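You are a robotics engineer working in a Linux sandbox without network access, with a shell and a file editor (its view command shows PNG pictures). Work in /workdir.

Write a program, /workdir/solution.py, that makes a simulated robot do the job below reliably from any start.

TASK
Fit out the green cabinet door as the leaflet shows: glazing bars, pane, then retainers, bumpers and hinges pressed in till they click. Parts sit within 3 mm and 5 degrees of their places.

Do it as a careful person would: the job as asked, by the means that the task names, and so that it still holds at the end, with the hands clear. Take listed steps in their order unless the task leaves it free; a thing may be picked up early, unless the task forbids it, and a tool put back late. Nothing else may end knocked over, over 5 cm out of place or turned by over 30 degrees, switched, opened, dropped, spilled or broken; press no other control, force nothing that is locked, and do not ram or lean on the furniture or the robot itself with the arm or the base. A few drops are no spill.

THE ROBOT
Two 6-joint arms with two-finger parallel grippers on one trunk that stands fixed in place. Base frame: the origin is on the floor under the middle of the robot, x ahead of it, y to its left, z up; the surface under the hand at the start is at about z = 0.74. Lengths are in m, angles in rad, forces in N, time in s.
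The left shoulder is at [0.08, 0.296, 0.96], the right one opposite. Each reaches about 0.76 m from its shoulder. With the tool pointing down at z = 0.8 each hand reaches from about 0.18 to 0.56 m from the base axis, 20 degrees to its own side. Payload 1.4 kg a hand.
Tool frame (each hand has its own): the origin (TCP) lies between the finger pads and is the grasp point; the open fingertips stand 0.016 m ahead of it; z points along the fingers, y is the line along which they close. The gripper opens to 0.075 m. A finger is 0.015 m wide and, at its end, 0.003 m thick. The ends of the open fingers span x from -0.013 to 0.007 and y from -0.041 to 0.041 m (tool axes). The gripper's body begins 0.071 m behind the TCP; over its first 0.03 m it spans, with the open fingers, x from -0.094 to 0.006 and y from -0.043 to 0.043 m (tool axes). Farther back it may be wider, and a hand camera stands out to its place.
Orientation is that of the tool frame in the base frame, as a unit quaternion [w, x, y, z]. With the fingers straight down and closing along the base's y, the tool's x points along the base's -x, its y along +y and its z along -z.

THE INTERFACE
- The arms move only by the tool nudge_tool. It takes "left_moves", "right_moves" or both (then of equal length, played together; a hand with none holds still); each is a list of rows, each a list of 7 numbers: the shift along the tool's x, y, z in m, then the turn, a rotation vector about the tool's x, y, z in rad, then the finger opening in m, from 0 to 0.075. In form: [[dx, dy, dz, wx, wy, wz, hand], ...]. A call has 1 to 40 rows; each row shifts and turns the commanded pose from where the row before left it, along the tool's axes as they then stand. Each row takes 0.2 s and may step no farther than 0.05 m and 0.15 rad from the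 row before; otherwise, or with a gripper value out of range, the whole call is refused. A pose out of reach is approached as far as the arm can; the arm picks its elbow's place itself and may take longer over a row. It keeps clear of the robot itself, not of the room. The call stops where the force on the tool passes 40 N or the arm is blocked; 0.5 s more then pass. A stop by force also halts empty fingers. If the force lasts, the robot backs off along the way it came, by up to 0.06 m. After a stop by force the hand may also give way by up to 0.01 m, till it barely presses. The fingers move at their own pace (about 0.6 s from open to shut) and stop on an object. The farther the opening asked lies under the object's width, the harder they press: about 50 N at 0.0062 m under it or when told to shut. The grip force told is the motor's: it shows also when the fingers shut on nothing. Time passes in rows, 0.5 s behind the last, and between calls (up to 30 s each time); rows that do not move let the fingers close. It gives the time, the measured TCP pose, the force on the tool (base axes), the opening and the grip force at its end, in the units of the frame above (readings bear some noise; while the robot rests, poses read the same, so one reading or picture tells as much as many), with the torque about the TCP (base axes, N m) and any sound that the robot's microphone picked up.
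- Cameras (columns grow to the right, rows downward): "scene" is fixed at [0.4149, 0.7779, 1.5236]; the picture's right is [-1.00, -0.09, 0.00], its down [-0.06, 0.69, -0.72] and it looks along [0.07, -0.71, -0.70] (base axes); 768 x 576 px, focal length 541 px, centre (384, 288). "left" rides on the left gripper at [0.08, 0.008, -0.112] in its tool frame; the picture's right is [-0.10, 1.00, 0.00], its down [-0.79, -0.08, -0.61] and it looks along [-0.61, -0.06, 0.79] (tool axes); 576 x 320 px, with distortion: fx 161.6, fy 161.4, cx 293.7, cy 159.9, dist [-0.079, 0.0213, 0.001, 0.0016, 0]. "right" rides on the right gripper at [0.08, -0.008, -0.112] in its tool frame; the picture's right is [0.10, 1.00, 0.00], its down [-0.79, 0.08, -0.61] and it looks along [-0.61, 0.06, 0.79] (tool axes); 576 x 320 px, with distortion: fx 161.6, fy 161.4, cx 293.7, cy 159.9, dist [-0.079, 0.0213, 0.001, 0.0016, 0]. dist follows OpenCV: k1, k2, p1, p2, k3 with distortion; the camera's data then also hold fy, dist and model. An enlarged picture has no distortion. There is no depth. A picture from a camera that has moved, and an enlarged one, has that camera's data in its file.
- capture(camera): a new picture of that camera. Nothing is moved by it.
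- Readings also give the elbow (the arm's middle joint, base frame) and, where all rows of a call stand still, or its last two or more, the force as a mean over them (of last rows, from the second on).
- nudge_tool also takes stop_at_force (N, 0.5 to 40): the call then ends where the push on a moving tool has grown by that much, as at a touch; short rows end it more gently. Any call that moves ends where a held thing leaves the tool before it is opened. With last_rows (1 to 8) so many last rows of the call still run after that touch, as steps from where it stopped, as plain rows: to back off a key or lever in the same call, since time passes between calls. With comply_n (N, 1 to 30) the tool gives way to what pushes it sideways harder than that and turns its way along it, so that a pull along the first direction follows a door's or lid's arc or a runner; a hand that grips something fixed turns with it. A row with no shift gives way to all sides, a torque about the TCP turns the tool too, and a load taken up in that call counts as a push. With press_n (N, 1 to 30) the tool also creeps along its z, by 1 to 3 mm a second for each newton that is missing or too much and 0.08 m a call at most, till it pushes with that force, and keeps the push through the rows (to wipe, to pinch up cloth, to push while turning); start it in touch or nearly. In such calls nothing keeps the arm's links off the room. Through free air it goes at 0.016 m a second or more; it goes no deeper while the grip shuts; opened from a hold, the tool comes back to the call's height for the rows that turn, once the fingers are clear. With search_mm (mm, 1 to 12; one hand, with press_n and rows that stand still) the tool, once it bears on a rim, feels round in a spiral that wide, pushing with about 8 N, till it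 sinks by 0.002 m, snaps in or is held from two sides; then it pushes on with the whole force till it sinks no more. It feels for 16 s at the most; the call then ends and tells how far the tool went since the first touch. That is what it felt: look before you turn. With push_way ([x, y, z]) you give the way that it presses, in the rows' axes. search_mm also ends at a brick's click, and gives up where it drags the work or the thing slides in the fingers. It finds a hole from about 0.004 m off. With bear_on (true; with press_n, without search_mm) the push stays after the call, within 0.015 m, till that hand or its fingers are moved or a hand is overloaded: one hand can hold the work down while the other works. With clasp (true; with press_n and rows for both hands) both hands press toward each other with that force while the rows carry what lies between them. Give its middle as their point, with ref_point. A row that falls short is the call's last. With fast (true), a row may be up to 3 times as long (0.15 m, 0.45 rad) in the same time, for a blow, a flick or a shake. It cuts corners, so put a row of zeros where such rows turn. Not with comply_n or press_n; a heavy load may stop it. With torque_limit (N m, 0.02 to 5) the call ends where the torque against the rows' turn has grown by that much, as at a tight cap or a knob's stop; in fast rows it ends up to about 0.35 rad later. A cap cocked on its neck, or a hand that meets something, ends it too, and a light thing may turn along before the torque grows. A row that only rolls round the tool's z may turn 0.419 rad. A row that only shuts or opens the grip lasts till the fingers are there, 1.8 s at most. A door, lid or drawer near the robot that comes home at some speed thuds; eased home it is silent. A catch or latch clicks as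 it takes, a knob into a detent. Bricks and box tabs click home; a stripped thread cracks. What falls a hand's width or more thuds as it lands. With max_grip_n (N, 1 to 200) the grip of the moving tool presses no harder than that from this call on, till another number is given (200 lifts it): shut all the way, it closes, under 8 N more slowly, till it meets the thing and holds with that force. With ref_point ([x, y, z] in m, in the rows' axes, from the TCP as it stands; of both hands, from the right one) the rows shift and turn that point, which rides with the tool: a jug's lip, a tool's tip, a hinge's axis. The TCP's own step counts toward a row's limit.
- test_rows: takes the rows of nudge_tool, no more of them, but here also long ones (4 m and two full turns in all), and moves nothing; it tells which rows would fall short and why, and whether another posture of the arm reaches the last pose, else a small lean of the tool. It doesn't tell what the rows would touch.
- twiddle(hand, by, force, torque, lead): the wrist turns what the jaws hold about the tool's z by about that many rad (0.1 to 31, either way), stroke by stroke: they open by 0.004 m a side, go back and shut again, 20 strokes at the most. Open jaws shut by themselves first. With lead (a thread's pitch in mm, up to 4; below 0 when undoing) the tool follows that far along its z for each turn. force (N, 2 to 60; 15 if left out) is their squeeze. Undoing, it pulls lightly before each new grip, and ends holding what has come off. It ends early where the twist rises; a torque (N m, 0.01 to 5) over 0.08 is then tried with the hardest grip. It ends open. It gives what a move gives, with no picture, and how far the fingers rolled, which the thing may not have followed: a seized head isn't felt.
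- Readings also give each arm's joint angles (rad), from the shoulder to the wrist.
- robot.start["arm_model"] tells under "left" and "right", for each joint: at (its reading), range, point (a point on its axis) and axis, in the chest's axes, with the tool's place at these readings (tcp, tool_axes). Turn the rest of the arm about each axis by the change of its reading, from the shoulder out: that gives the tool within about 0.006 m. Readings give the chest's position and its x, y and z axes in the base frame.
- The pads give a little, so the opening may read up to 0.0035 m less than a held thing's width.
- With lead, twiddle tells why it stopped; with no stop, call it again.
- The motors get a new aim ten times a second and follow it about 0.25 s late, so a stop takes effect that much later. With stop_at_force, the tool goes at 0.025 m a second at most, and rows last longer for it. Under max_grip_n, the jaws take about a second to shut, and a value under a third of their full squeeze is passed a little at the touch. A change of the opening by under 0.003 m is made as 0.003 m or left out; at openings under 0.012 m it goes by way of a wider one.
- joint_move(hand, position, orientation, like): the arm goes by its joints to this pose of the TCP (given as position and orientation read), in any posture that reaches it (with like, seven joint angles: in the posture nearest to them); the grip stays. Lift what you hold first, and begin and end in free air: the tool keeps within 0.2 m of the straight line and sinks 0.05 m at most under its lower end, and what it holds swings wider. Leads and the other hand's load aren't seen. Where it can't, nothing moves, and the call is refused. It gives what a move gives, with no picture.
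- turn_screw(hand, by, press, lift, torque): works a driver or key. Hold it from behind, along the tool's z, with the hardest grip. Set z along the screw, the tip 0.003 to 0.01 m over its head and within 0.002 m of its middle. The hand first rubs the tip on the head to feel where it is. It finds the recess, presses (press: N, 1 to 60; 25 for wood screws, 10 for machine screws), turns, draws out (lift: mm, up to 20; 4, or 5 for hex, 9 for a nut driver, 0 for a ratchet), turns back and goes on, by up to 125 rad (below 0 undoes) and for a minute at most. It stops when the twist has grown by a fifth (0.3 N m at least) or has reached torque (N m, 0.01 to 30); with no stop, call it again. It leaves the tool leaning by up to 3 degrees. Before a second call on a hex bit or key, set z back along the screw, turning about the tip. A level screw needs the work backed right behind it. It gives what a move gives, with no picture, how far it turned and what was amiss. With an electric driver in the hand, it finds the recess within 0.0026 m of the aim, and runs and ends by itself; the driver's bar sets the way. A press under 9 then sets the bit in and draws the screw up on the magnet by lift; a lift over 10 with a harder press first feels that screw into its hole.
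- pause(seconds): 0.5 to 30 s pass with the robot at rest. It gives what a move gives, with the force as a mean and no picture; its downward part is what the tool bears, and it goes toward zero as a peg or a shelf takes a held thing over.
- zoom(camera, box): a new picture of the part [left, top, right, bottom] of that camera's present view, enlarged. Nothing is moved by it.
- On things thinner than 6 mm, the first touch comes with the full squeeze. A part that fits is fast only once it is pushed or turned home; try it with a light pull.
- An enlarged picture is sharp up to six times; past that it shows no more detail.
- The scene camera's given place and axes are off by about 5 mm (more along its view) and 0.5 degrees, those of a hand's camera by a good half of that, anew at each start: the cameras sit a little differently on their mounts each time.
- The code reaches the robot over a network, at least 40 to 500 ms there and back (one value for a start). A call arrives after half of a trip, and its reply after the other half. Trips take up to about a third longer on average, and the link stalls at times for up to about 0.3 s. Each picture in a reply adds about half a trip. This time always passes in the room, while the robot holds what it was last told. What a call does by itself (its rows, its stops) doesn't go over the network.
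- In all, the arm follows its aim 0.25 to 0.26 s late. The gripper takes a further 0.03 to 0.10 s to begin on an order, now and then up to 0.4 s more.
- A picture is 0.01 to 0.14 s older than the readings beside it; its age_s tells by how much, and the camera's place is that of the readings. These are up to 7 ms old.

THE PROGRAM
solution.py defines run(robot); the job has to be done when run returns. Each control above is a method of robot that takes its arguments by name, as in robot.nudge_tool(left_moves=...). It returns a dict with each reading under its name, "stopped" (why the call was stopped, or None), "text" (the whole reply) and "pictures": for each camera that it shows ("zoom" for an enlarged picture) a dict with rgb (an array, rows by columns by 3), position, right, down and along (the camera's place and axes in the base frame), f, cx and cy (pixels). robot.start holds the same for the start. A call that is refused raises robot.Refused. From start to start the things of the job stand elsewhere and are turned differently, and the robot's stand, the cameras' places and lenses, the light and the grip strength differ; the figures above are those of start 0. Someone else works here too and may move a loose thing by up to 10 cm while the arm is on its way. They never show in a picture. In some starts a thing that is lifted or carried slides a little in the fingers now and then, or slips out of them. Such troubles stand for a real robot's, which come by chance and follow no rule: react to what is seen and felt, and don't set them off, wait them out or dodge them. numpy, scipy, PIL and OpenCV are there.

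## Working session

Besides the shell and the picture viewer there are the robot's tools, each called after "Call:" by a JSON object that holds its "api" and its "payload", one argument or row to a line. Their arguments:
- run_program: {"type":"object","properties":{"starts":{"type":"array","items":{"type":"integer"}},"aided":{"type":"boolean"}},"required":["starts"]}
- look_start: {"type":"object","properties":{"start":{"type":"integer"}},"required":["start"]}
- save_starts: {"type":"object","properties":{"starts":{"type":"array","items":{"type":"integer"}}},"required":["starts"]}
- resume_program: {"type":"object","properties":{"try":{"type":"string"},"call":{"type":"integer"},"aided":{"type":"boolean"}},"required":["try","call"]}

Start 0 reads:
clock: 0.0
left_position: [0.3085, 0.2466, 1.028]
left_orientation: [0.001, 0.001, 1.0, -0.002]
left_wrist_force: [0.0, 1.5, 0.5]
left_wrist_torque: [0.0, -0.02, -0.05]
left_grip_width: 0.075
left_grip_force: 0.0
left_joint angles: [0.18, 0.108, 0.0, 1.52, 1.51, 1.567, 0.176]
left_elbow: [0.1079, 0.2909, 1.2219]
right_position: [0.2703, -0.0329, 0.9875]
right_orientation: [0.0, -0.002, 1.0, 0.01]
right_wrist_force: [-0.2, -0.6, 0.0]
right_wrist_torque: [0.03, -0.02, 0.03]
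right_grip_width: 0.075
right_grip_force: 0.0
right_joint angles: [0.805, 0.365, 0.0, 1.361, 1.401, 1.557, 0.801]
right_elbow: [0.1391, -0.2181, 1.207]
chest position: [-0.0001, -0.0, 0.96]
chest axes: [[1.0, 0.0, 0.0], [0.0, 1.0, 0.0], [0.0, 0.0, 1.0]]
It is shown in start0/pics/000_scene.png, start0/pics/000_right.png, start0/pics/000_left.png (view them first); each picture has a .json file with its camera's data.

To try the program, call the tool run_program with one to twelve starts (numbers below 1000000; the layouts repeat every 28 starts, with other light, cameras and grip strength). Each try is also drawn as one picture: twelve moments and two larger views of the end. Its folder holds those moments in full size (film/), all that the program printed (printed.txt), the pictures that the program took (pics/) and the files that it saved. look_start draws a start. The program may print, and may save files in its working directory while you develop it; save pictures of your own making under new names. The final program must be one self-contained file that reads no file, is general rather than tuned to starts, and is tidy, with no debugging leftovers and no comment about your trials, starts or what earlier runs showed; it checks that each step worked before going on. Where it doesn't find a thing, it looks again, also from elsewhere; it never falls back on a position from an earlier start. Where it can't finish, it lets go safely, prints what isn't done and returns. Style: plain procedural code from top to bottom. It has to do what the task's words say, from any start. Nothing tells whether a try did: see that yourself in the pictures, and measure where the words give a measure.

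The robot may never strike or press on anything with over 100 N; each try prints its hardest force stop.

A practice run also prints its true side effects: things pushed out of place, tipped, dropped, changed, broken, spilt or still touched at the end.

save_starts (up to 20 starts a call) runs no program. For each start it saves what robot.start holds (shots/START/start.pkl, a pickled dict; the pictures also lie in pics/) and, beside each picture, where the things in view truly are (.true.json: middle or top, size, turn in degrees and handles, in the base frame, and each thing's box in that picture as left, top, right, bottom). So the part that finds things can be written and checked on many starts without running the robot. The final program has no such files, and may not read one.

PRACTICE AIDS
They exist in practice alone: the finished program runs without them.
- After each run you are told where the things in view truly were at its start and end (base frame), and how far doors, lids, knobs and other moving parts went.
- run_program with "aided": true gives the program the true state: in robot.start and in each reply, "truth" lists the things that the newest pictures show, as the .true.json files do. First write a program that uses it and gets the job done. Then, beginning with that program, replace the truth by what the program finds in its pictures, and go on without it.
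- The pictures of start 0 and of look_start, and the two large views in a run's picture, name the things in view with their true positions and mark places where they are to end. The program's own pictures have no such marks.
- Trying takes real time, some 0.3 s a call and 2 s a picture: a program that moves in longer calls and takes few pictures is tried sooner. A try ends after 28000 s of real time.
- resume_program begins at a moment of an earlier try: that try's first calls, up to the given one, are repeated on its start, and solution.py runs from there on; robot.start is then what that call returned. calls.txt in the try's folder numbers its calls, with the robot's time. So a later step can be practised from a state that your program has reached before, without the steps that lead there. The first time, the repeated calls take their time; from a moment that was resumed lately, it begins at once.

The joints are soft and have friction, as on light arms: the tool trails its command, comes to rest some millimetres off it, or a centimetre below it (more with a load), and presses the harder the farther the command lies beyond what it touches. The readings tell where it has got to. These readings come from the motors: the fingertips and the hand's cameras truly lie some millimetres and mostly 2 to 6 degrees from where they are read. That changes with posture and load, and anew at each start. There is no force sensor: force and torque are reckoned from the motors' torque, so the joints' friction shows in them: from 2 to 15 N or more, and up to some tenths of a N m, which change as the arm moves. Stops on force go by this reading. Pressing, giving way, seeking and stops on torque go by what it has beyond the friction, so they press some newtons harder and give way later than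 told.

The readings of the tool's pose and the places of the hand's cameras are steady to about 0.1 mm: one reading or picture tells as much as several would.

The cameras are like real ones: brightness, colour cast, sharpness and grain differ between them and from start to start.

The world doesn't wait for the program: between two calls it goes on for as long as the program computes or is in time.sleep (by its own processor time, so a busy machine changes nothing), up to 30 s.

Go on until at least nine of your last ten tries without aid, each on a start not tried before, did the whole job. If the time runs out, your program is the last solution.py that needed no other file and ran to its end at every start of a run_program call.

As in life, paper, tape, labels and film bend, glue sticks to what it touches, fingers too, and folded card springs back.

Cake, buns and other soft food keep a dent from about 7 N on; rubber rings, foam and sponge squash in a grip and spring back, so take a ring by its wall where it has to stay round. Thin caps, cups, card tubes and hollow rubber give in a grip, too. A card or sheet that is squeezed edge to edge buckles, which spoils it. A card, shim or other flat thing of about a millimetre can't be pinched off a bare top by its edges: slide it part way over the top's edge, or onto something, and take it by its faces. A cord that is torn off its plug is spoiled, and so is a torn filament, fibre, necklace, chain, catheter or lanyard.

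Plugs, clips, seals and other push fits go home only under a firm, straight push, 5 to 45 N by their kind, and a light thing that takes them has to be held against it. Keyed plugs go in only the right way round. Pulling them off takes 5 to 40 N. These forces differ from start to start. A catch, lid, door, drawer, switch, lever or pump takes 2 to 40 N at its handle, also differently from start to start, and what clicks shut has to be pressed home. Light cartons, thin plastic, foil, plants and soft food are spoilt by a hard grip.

```bash
cd /workdir; ls -laR . | head -50; cat start0/pics/*.json; nproc; free -g; python3 -c "import cv2, scipy, numpy; print(cv2.__version__, scipy.__version__, numpy.__version__)"
```

```text
.:
total 16
drwxr-xr-x  4 agent agent 4096 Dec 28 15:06 .
drwxr-xr-x 22 root  root  4096 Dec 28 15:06 ..
drwxr-xr-x  2 agent agent 4096 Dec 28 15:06 pics
drwxr-xr-x  3 agent agent 4096 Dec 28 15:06 start0

./pics:
total 8
drwxr-xr-x 2 agent agent 4096 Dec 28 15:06 .
drwxr-xr-x 4 agent agent 4096 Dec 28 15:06 ..

./start0:
total 12
drwxr-xr-x 3 agent agent 4096 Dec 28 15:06 .
drwxr-xr-x 4 agent agent 4096 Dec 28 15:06 ..
drwxr-xr-x 2 agent agent 4096 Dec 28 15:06 pics

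./start0/pics:
total 1108
drwxr-xr-x 2 agent agent   4096 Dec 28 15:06 .
drwxr-xr-x 3 agent agent   4096 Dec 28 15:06 ..
-rw-r--r-- 1 agent agent    273 Jan  1  1970 000_left.json
-rw-r--r-- 1 agent agent 295038 Jan  1  1970 000_left.png
-rw-r--r-- 1 agent agent    274 Jan  1  1970 000_right.json
-rw-r--r-- 1 agent agent 261326 Jan  1  1970 000_right.png
-rw-r--r-- 1 agent agent    198 Jan  1  1970 000_scene.json
-rw-r--r-- 1 agent agent 551622 Jan  1  1970 000_scene.png
{"position": [0.2285, 0.2546, 1.1397], "right": [0.0998, 0.995, -0.002], "down": [0.7853, -0.0774, 0.6142], "along": [0.611, -0.0629, -0.7891], "f": 161.6, "cx": 293.7, "cy": 159.9, "fy": 161.4, "dist": [-0.079, 0.0213, 0.001, 0.0016, 0], "model": "radial", "age_s": 0.042}{"position": [0.1918, -0.0436, 1.0985], "right": [-0.1013, 0.9947, 0.0199], "down": [0.7866, 0.0678, 0.6137], "along": [0.609, 0.0778, -0.7893], "f": 161.6, "cx": 293.7, "cy": 159.9, "fy": 161.4, "dist": [-0.079, 0.0213, 0.001, 0.0016, 0], "model": "radial", "age_s": 0.044}{"position": [0.4149, 0.7779, 1.5236], "right": [-0.9958, -0.0911, 0.0], "down": [-0.0636, 0.695, -0.7162], "along": [0.0652, -0.7132, -0.6979], "f": 541.0, "cx": 384.0, "cy": 288.0, "age_s": 0.063}2
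               total        used        free      shared  buff/cache   available
Mem:               3           0           3           0           0           3
Swap:              0           0           0
4.12.0 1.16.1 2.3.5
```

View /workdir/start0/pics/000_scene.png

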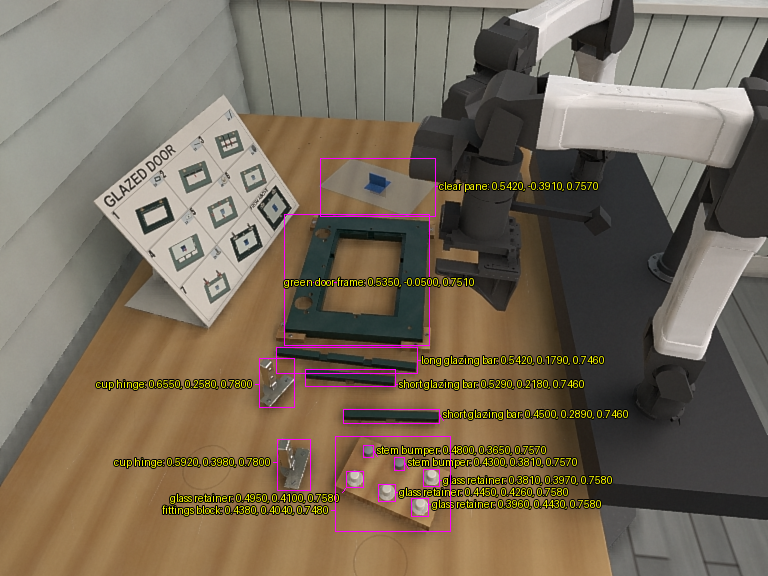

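View /workdir/start0/pics/000_right.png

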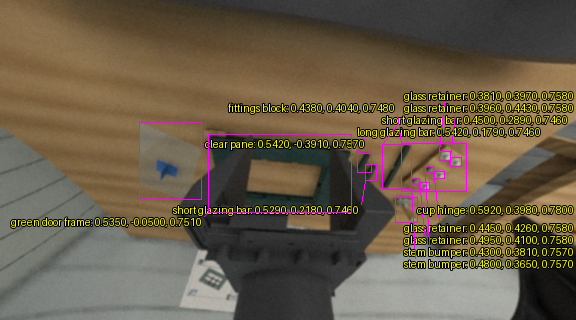

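View /workdir/start0/pics/000_left.png

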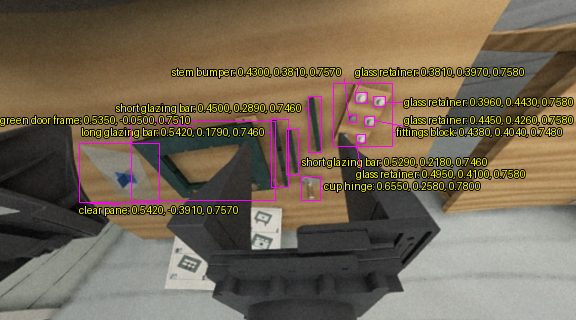

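Call:
{"api": "save_starts", "payload": {
  "starts": [0,1,2,3,4,5,6,7,8,9,10,11,12,13,14,15,16,17,18,19]
}}

```text
shots/0: start.pkl, pics/000_scene.true.json, pics/000_right.true.json, pics/000_left.true.json
shots/1: start.pkl, pics/000_scene.true.json, pics/000_right.true.json, pics/000_left.true.json
shots/2: start.pkl, pics/000_scene.true.json, pics/000_right.true.json, pics/000_left.true.json
shots/3: start.pkl, pics/000_scene.true.json, pics/000_right.true.json, pics/000_left.true.json
shots/4: start.pkl, pics/000_scene.true.json, pics/000_right.true.json, pics/000_left.true.json
shots/5: start.pkl, pics/000_scene.true.json, pics/000_right.true.json, pics/000_left.true.json
shots/6: start.pkl, pics/000_scene.true.json, pics/000_right.true.json, pics/000_left.true.json
shots/7: start.pkl, pics/000_scene.true.json, pics/000_right.true.json, pics/000_left.true.json
shots/8: start.pkl, pics/000_scene.true.json, pics/000_right.true.json, pics/000_left.true.json
shots/9: start.pkl, pics/000_scene.true.json, pics/000_right.true.json, pics/000_left.true.json
shots/10: start.pkl, pics/000_scene.true.json, pics/000_right.true.json, pics/000_left.true.json
shots/11: start.pkl, pics/000_scene.true.json, pics/000_right.true.json, pics/000_left.true.json
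shots/12: start.pkl, pics/000_scene.true.json, pics/000_right.true.json, pics/000_left.true.json
shots/13: start.pkl, pics/000_scene.true.json, pics/000_right.true.json, pics/000_left.true.json
shots/14: start.pkl, pics/000_scene.true.json, pics/000_right.true.json, pics/000_left.true.json
shots/15: start.pkl, pics/000_scene.true.json, pics/000_right.true.json, pics/000_left.true.json
shots/16: start.pkl, pics/000_scene.true.json, pics/000_right.true.json, pics/000_left.true.json
shots/17: start.pkl, pics/000_scene.true.json, pics/000_right.true.json, pics/000_left.true.json
shots/18: start.pkl, pics/000_scene.true.json, pics/000_right.true.json, pics/000_left.true.json
shots/19: start.pkl, pics/000_scene.true.json, pics/000_right.true.json, pics/000_left.true.json
```

```bash
cd /workdir; cat > solution.py <<'EOF'
import numpy as np, pickle
def run(robot):
    print({k:v for k,v in robot.start.items() if k!='pictures'})
    for box in ([90,90,310,330],[100,170,200,270],[160,130,260,230],[150,200,250,310],[210,160,310,270],[270,200,440,360],[270,205,370,285],[350,205,450,285],[265,275,365,355],[345,275,445,355],[270,335,430,400],[250,345,310,415],[265,430,325,500],[330,425,460,535],[315,145,445,225]):
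        r=robot.zoom(camera='scene',box=box)
        print(r['text'], r['pictures']['zoom']['rgb'].shape)
EOF
```

```text
(no output)
```

Call:
{"api": "run_program", "payload": {
  "starts": [0],
  "aided": true
}}

```text
start 0: the program ran to its end; ended at 4 s after 15 calls; force stops 0; side effects: none; picture: runs/002_start0/film.png
truly, at the start (base frame, m): long glazing bar middle [0.542, 0.179, 0.746], turned -3.0 degrees; short glazing bar middle [0.529, 0.218, 0.746], turned -91.0 degrees; short glazing bar middle [0.45, 0.289, 0.746], turned -86.0 degrees; clear pane middle [0.542, -0.391, 0.757], turned -24.0 degrees; glass retainer middle [0.396, 0.443, 0.758], turned -108.0 degrees; glass retainer middle [0.445, 0.426, 0.758], turned -108.0 degrees; glass retainer middle [0.495, 0.41, 0.758], turned -108.0 degrees; glass retainer middle [0.381, 0.397, 0.758], turned -108.0 degrees; stem bumper middle [0.43, 0.381, 0.757], turned -108.0 degrees; stem bumper middle [0.48, 0.365, 0.757], turned -108.0 degrees; cup hinge middle [0.655, 0.258, 0.78], turned -116.0 degrees; cup hinge middle [0.592, 0.398, 0.78], turned -95.0 degrees; fittings block middle [0.438, 0.404, 0.748], turned -108.0 degrees; green door frame middle [0.535, -0.05, 0.751], turned -90.0 degrees
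truly, at the end (base frame, m): long glazing bar middle [0.542, 0.179, 0.746], turned -3.0 degrees; short glazing bar middle [0.529, 0.218, 0.746], turned -91.0 degrees; short glazing bar middle [0.45, 0.289, 0.746], turned -86.0 degrees; clear pane middle [0.542, -0.391, 0.757], turned -24.0 degrees; glass retainer middle [0.396, 0.443, 0.758], turned -108.0 degrees; glass retainer middle [0.445, 0.426, 0.758], turned -108.0 degrees; glass retainer middle [0.495, 0.41, 0.758], turned -108.0 degrees; glass retainer middle [0.381, 0.397, 0.758], turned -108.0 degrees; stem bumper middle [0.43, 0.381, 0.757], turned -108.0 degrees; stem bumper middle [0.48, 0.365, 0.757], turned -108.0 degrees; cup hinge middle [0.655, 0.258, 0.78], turned -116.0 degrees; cup hinge middle [0.592, 0.398, 0.78], turned -95.0 degrees; fittings block middle [0.438, 0.404, 0.748], turned -108.0 degrees; green door frame middle [0.535, -0.05, 0.751], turned -90.0 degrees
 0.022], 'yaw': -90.0, 'tilt': 0, 'foot_top_z': [0.74, 0.762]}], 'arm_model': {'left': {'at': [0.17942, 0.10891, 0.0, 1.51966, 1.51041, 1.568, 0.1768], 'range': [[-2.58309, 3.01942], [-1.53589, 2.05949], [0.0, 0.0], [0.03491, 3.05433], [-1.53589, 1.53589], [0.03491, 3.10669], [-2.05949, 2.05949]], 'point': [[0.06, 0.3, -0.0409], [0.0797, 0.2964, 0.0], [0.0797, 0.2964, 0.0], [0.1079, 0.2913, 0.2624], [0.352, 0.247, 0.3082], [0.391, 0.24, 0.2343], [0.3522, 0.2469, 0.1989]], 'axis': [[0.0, 0.0, -1.0], [0.1784, 0.984, 0.0], [0.0, 0.0, 0.0], [0.1784, 0.984, 0.0], [0.1784, 0.984, 0.0], [0.984, -0.1784, 0.0027], [-0.0021, 0.0031, 1.0]], 'slides': [False, False, False, False, False, False, False], 'tcp': [0.3085, 0.2466, 0.0678], 'tool_axes': [[-1.0, 0.0025, -0.0021], [0.0025, 1.0, -0.0031], [0.0021, -0.0031, -1.0]]}, 'right': {'at':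 [0.80407, 0.3653, 0.0, 1.36118, 1.40185, 1.55718, 0.80058], 'range': [[-2.58309, 3.01942], [-1.53589, 2.05949], [0.0, 0.0], [0.03491, 3.05433], [-1.53589, 1.53589], [0.03491, 3.10669], [-2.05949, 2.05949]], 'point': [[0.06, -0.3, -0.0409], [0.0739, -0.2856, 0.0], [0.0739, -0.2856, 0.0], [0.1393, -0.2177, 0.2466], [0.3137, -0.0366, 0.2679], [0.3418, -0.0075, 0.1944], [0.3143, -0.0353, 0.1586]], 'axis': [[0.0, 0.0, 1.0], [-0.7202, 0.6938, 0.0], [0.0, 0.0, 0.0], [-0.7202, 0.6938, 0.0], [-0.7202, 0.6938, 0.0], [-0.6937, -0.7201, -0.0133], [-0.0007, 0.0191, -0.9998]], 'slides': [False, False, False, False, False, False, False], 'tcp': [0.2703, -0.0329, 0.0276], 'tool_axes': [[-1.0, -0.0036, 0.0006], [-0.0036, 0.9998, 0.0191], [-0.0007, 0.0191, -0.9998]]}}}
2.40 times; it has an f, cx and cy of its own (576, 768, 3)
5.76 times; it has an f, cx and cy of its own (576, 768, 3)
5.76 times; it has an f, cx and cy of its own (576, 768, 3)
5.24 times; it has an f, cx and cy of its own (576, 768, 3)
5.24 times; it has an f, cx and cy of its own (576, 768, 3)
3.60 times; it has an f, cx and cy of its own (576, 768, 3)
7.20 times; it has an f, cx and cy of its own (576, 768, 3)
7.20 times; it has an f, cx and cy of its own (576, 768, 3)
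7.20 times; it has an f, cx and cy of its own (576, 768, 3)
7.20 times; it has an f, cx and cy of its own (576, 768, 3)
4.80 times; it has an f, cx and cy of its own (576, 768, 3)
8.23 times; it has an f, cx and cy of its own (576, 768, 3)
8.23 times; it has an f, cx and cy of its own (576, 768, 3)
5.24 times; it has an f, cx and cy of its own (576, 768, 3)
5.91 times; it has an f, cx and cy of its own (576, 768, 3)
```

```bash
cd /workdir; ls -R runs | head -80; cat shots/0/pics/000_scene.true.json; head -c 5000 runs/002_start0/printed.txt
```

```text
runs:
002_start0

runs/002_start0:
calls.txt
film
film.png
pics
printed.txt
solution.py

runs/002_start0/film:
00_0s.png
01_0s.png
02_0s.png
03_0s.png
04_0s.png
05_0s.png
06_4s.png
07_4s.png
08_4s.png
09_4s.png
10_4s.png
11_4s.png

runs/002_start0/pics:
000_left.json
000_left.png
000_right.json
000_right.png
000_scene.json
000_scene.png
001_zoom.json
001_zoom.png
002_zoom.json
002_zoom.png
003_zoom.json
003_zoom.png
004_zoom.json
004_zoom.png
005_zoom.json
005_zoom.png
006_zoom.json
006_zoom.png
007_zoom.json
007_zoom.png
008_zoom.json
008_zoom.png
009_zoom.json
009_zoom.png
010_zoom.json
010_zoom.png
011_zoom.json
011_zoom.png
012_zoom.json
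012_zoom.png
013_zoom.json
013_zoom.png
014_zoom.json
014_zoom.png
015_zoom.json
015_zoom.png
{"time_s": 0.0, "things": [{"name": "long glazing bar", "centre": [0.542, 0.179, 0.746], "size": [0.259, 0.014, 0.012], "yaw": -3.0, "tilt": 0, "foot_top_z": [0.74, 0.752], "box": [276, 347, 417, 373]}, {"name": "short glazing bar", "centre": [0.529, 0.218, 0.746], "size": [0.014, 0.159, 0.012], "yaw": -91.0, "tilt": 0, "foot_top_z": [0.74, 0.752], "box": [305, 369, 395, 386]}, {"name": "short glazing bar", "centre": [0.45, 0.289, 0.746], "size": [0.014, 0.159, 0.012], "yaw": -86.0, "tilt": 0, "foot_top_z": [0.74, 0.752], "box": [343, 409, 439, 423]}, {"name": "clear pane", "centre": [0.542, -0.391, 0.757], "size": [0.258, 0.158, 0.034], "yaw": -24.0, "tilt": 0, "foot_top_z": [0.74, 0.774], "box": [320, 158, 435, 216]}, {"name": "glass retainer", "centre": [0.396, 0.443, 0.758], "size": [0.025, 0.025, 0.025], "yaw": -108.0, "tilt": 0, "foot_top_z": [0.746, 0.771], "box": [411, 498, 428, 516]}, {"name": "glass retainer", "centre": [0.445, 0.426, 0.758], "size": [0.025, 0.025, 0.025], "yaw": -108.0, "tilt": 0, "foot_top_z": [0.746, 0.771], "box": [378, 484, 395, 501]}, {"name": "glass retainer", "centre": [0.495, 0.41, 0.758], "size": [0.025, 0.025, 0.025], "yaw": -108.0, "tilt": 0, "foot_top_z": [0.746, 0.771], "box": [346, 471, 363, 487]}, {"name": "glass retainer", "centre": [0.381, 0.397, 0.758], "size": [0.025, 0.025, 0.025], "yaw": -108.0, "tilt": 0, "foot_top_z": [0.746, 0.771], "box": [423, 469, 439, 486]}, {"name": "stem bumper", "centre": [0.43, 0.381, 0.757], "size": [0.016, 0.016, 0.022], "yaw": -108.0, "tilt": 0, "foot_top_z": [0.746, 0.768], "box": [394, 457, 404, 470]}, {"name": "stem bumper", "centre": [0.48, 0.365, 0.757], "size": [0.016, 0.016, 0.022], "yaw": -108.0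, "tilt": 0, "foot_top_z": [0.746, 0.768], "box": [363, 445, 373, 457]}, {"name": "cup hinge", "centre": [0.655, 0.258, 0.78], "size": [0.066, 0.038, 0.08], "yaw": -116.0, "tilt": 0, "foot_top_z": [0.74, 0.819], "box": [259, 358, 294, 407]}, {"name": "cup hinge", "centre": [0.592, 0.398, 0.78], "size": [0.066, 0.038, 0.08], "yaw": -95.0, "tilt": 0, "foot_top_z": [0.74, 0.819], "box": [277, 439, 310, 490]}, {"name": "fittings block", "centre": [0.438, 0.404, 0.748], "size": [0.09, 0.15, 0.016], "yaw": -108.0, "tilt": 0, "foot_top_z": [0.74, 0.756], "box": [335, 436, 450, 531]}, {"name": "green door frame", "centre": [0.535, -0.05, 0.751], "size": [0.36, 0.26, 0.022], "yaw": -90.0, "tilt": 0, "foot_top_z": [0.74, 0.762], "box": [284, 214, 429, 345]}]}{'stopped': None, 'text': 'clock: 0.0\nleft_position: [0.3085, 0.2466, 1.028]\nleft_orientation: [0.001, 0.001, 1.0, -0.002]\nleft_wrist_force: [0.0, 1.5, 0.5]\nleft_wrist_torque: [0.0, -0.02, -0.05]\nleft_grip_width: 0.075\nleft_grip_force: 0.0\nleft_joint angles: [0.18, 0.108, 0.0, 1.52, 1.51, 1.567, 0.176]\nleft_elbow: [0.1079, 0.2909, 1.2219]\nright_position: [0.2703, -0.0329, 0.9875]\nright_orientation: [0.0, -0.002, 1.0, 0.01]\nright_wrist_force: [-0.2, -0.6, 0.0]\nright_wrist_torque: [0.03, -0.02, 0.03]\nright_grip_width: 0.075\nright_grip_force: 0.0\nright_joint angles: [0.805, 0.365, 0.0, 1.361, 1.401, 1.557, 0.801]\nright_elbow: [0.1391, -0.2181, 1.207]\nchest position: [-0.0001, -0.0, 0.96]\nchest axes: [[1.0, 0.0, 0.0], [0.0, 1.0, 0.0], [0.0, 0.0, 1.0]]', 'clock': 0.0, 'left_position': [0.3085, 0.2466, 1.028], 'left_orientation': [0.001, 0.001, 1.0, -0.002], 'left_wrist_force': [0.0, 1.5, 0.5], 'left_wrist_torque': [0.0, -0.02, -0.05], 'left_grip_width': 0.075, 'left_grip_force': 0.0, 'left_joint angles': [0.18, 0.108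, 0.0, 1.52, 1.51, 1.567, 0.176], 'left_elbow': [0.1079, 0.2909, 1.2219], 'right_position': [0.2703, -0.0329, 0.9875], 'right_orientation': [0.0, -0.002, 1.0, 0.01], 'right_wrist_force': [-0.2, -0.6, 0.0], 'right_wrist_torque': [0.03, -0.02, 0.03], 'right_grip_width': 0.075, 'right_grip_force': 0.0, 'right_joint angles': [0.805, 0.365, 0.0, 1.361, 1.401, 1.557, 0.801], 'right_elbow': [0.1391, -0.2181, 1.207], 'chest position': [-0.0001, -0.0, 0.96], 'chest axes': [[1.0, 0.0, 0.0], [0.0, 1.0, 0.0], [0.0, 0.0, 1.0]], 'truth': [{'name': 'long glazing bar', 'centre': [0.542, 0.179, 0.746], 'size': [0.259, 0.014, 0.012], 'yaw': -3.0, 'tilt': 0, 'foot_top_z': [0.74, 0.752]}, {'name': 'short glazing bar', 'centre': [0.529, 0.218, 0.746], 'size': [0.014, 0.159, 0.012], 'yaw': -91.0, 'tilt': 0, 'foot_top_z': [0.74, 0.752]}, {'name': 'short glazing bar', 'centre': [0.45, 0.289, 0.746], 'size': [0.014, 0.159, 0.012], 'yaw': -86.0, 'tilt': 0, 'foot_top_z': [0.74, 0.752]}, {'name': 'clear pane', 'centre': [0.542, -0.391, 0.757], 'size': [0.258, 0.158, 0.034], 'yaw': -24.0, 'tilt': 0, 'foot_top_z': [0.74, 0.774]}, {'name': 'glass retainer', 'centre': [0.396, 0.443, 0.758], 'size': [0.025, 0.025, 0.025], 'yaw': -108.0, 'tilt': 0, 'foot_top_z': [0.746, 0.771]}, {'name': 'glass retainer', 'centre': [0.445, 0.426, 0.758], 'size': [0.025, 0.025, 0.025], 'yaw': -108.0, 'tilt': 0, 'foot_top_z': [0.746, 0.771]}, {'name': 'glass retainer', 'centre': [0.495, 0.41, 0.758], 'size': [0.025, 0.025, 0.025], 'yaw': -108.0, 'tilt': 0, 'foot_top_z': [0.746, 0.771]}, {'name': 'glass retainer', 'centre': [0.381, 0.397, 0.758], 'size': [0.025, 0.025, 0.025], 'yaw': -108.0, 'tilt': 0, 'foot_top_z': [0.746, 0.771]}, {'name': 'stem bumper', 'centre': [0.43, 0.381, 0.757], 'size': [0.016, 0.016, 0.022], 'yaw':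 -108.0, 'tilt': 0, 'foot_top_z': [0.746, 0.768]}, {'name': 'stem bumper', 'centre': [0.48, 0.365, 0.757], 'size': [0.016, 0.016, 0.022], 'yaw': -108.0, 'tilt': 0, 'foot_top_z': [0.746, 0.768]}, {'name': 'cup hinge', 'centre': [0.655, 0.258, 0.78], 'size': [0.066, 0.038, 0.08], 'yaw': -116.0, 'tilt': 0, 'foot_top_z': [0.74, 0.819]}, {'name': 'cup hinge', 'centre': [0.592, 0.398, 0.78], 'size': [0.066, 0.038, 0.08], 'yaw': -95.0, 'tilt': 0, 'foot_top_z': [0.74, 0.819]}, {'name': 'fittings block', 'centre': [0.438, 0.404, 0.748], 'size': [0.09, 0.15, 0.016], 'yaw': -108.0, 'tilt': 0, 'foot_top_z': [0.74, 0.756]}, {'name': 'green door frame', 'centre': [0.535, -0.05, 0.751], 'size': [0.36, 0.26, 0.022], 'yaw': -90.0, 'tilt': 0, 'foot_top_z': [0.74, 0.762]}], 'arm_model': {'left': {'at': [0.17942, 0.10891, 0.0, 1.51966, 1.51041, 1.568, 0.1768], 'range': [[-2.58309, 3.01942], [-1.53589, 2.05949], [0.0, 0.0], [0.03491, 3.05433], [-1.53589, 1.53589], [0.03491, 3.10669], [-2.05949, 2.05949]], 'point': [[0.06, 0.3, -0.0409], [0.0797, 0.2964, 0.0], [0.0797, 0.2964, 0.0], [0.1079, 0.2913, 0.2624], [0.352, 0.247, 0.3082], [0.391, 0.24, 0.2343], [0.3522, 0.2469, 0.1989]], 'axis': [[0.0, 0.0, -1.0], [0.1784, 0.984, 0.0], [0.0, 0.0, 0.0], [0.1784, 0.984, 0.0], [0.1784, 0.984, 0.0], [0.984, -0.1784, 0.0027], [-0.0021, 0.0031, 1.0]], 'slides': [False, False, False, False, False, False, False], 'tcp': [0.3085, 0.2466, 0.0678], 'tool_axes': [[-1.0, 0.0025, -0.0021], [0.0025, 1.0, -0.0031], [0.0021, -0.0031, -1.0]]}, 'right': {'at': [0.80407, 0.3653, 0.0, 1.36118, 1.40185, 1.55718, 0.80058], 'range': [[-2.58309, 3.01942], [-1.53589, 2.05949], [0.0, 0.0], [0.03491, 3.05433], [-1.53589, 1.53589], [0.03491, 3.10669], [-2.05949, 2.05949]], 'point': [[0.06, -0.3, -0.0409], [0.0739, -0.2856, 0.0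], [0.0739, -0.2856, 0.0], [0.1393, -0.2177, 0.2466], [0.3137, -0.0366, 0.2679], [0.3418, -0.0075, 0.1944], [0.3143, -0.0353, 0.1586]], 'axis': [[0.0, 0.0, 1.0], [-0.7202, 0.6938, 0.0], [0.0, 0.0, 0.0], [-0.7202, 0.6938, 0.0], [-0.7202, 0.6938, 0.0], [-0.6937, -0.7201, -0.0133], [-0.0007, 0.0191, -0.9998]], 'slides': [False, False, False, False, False
```

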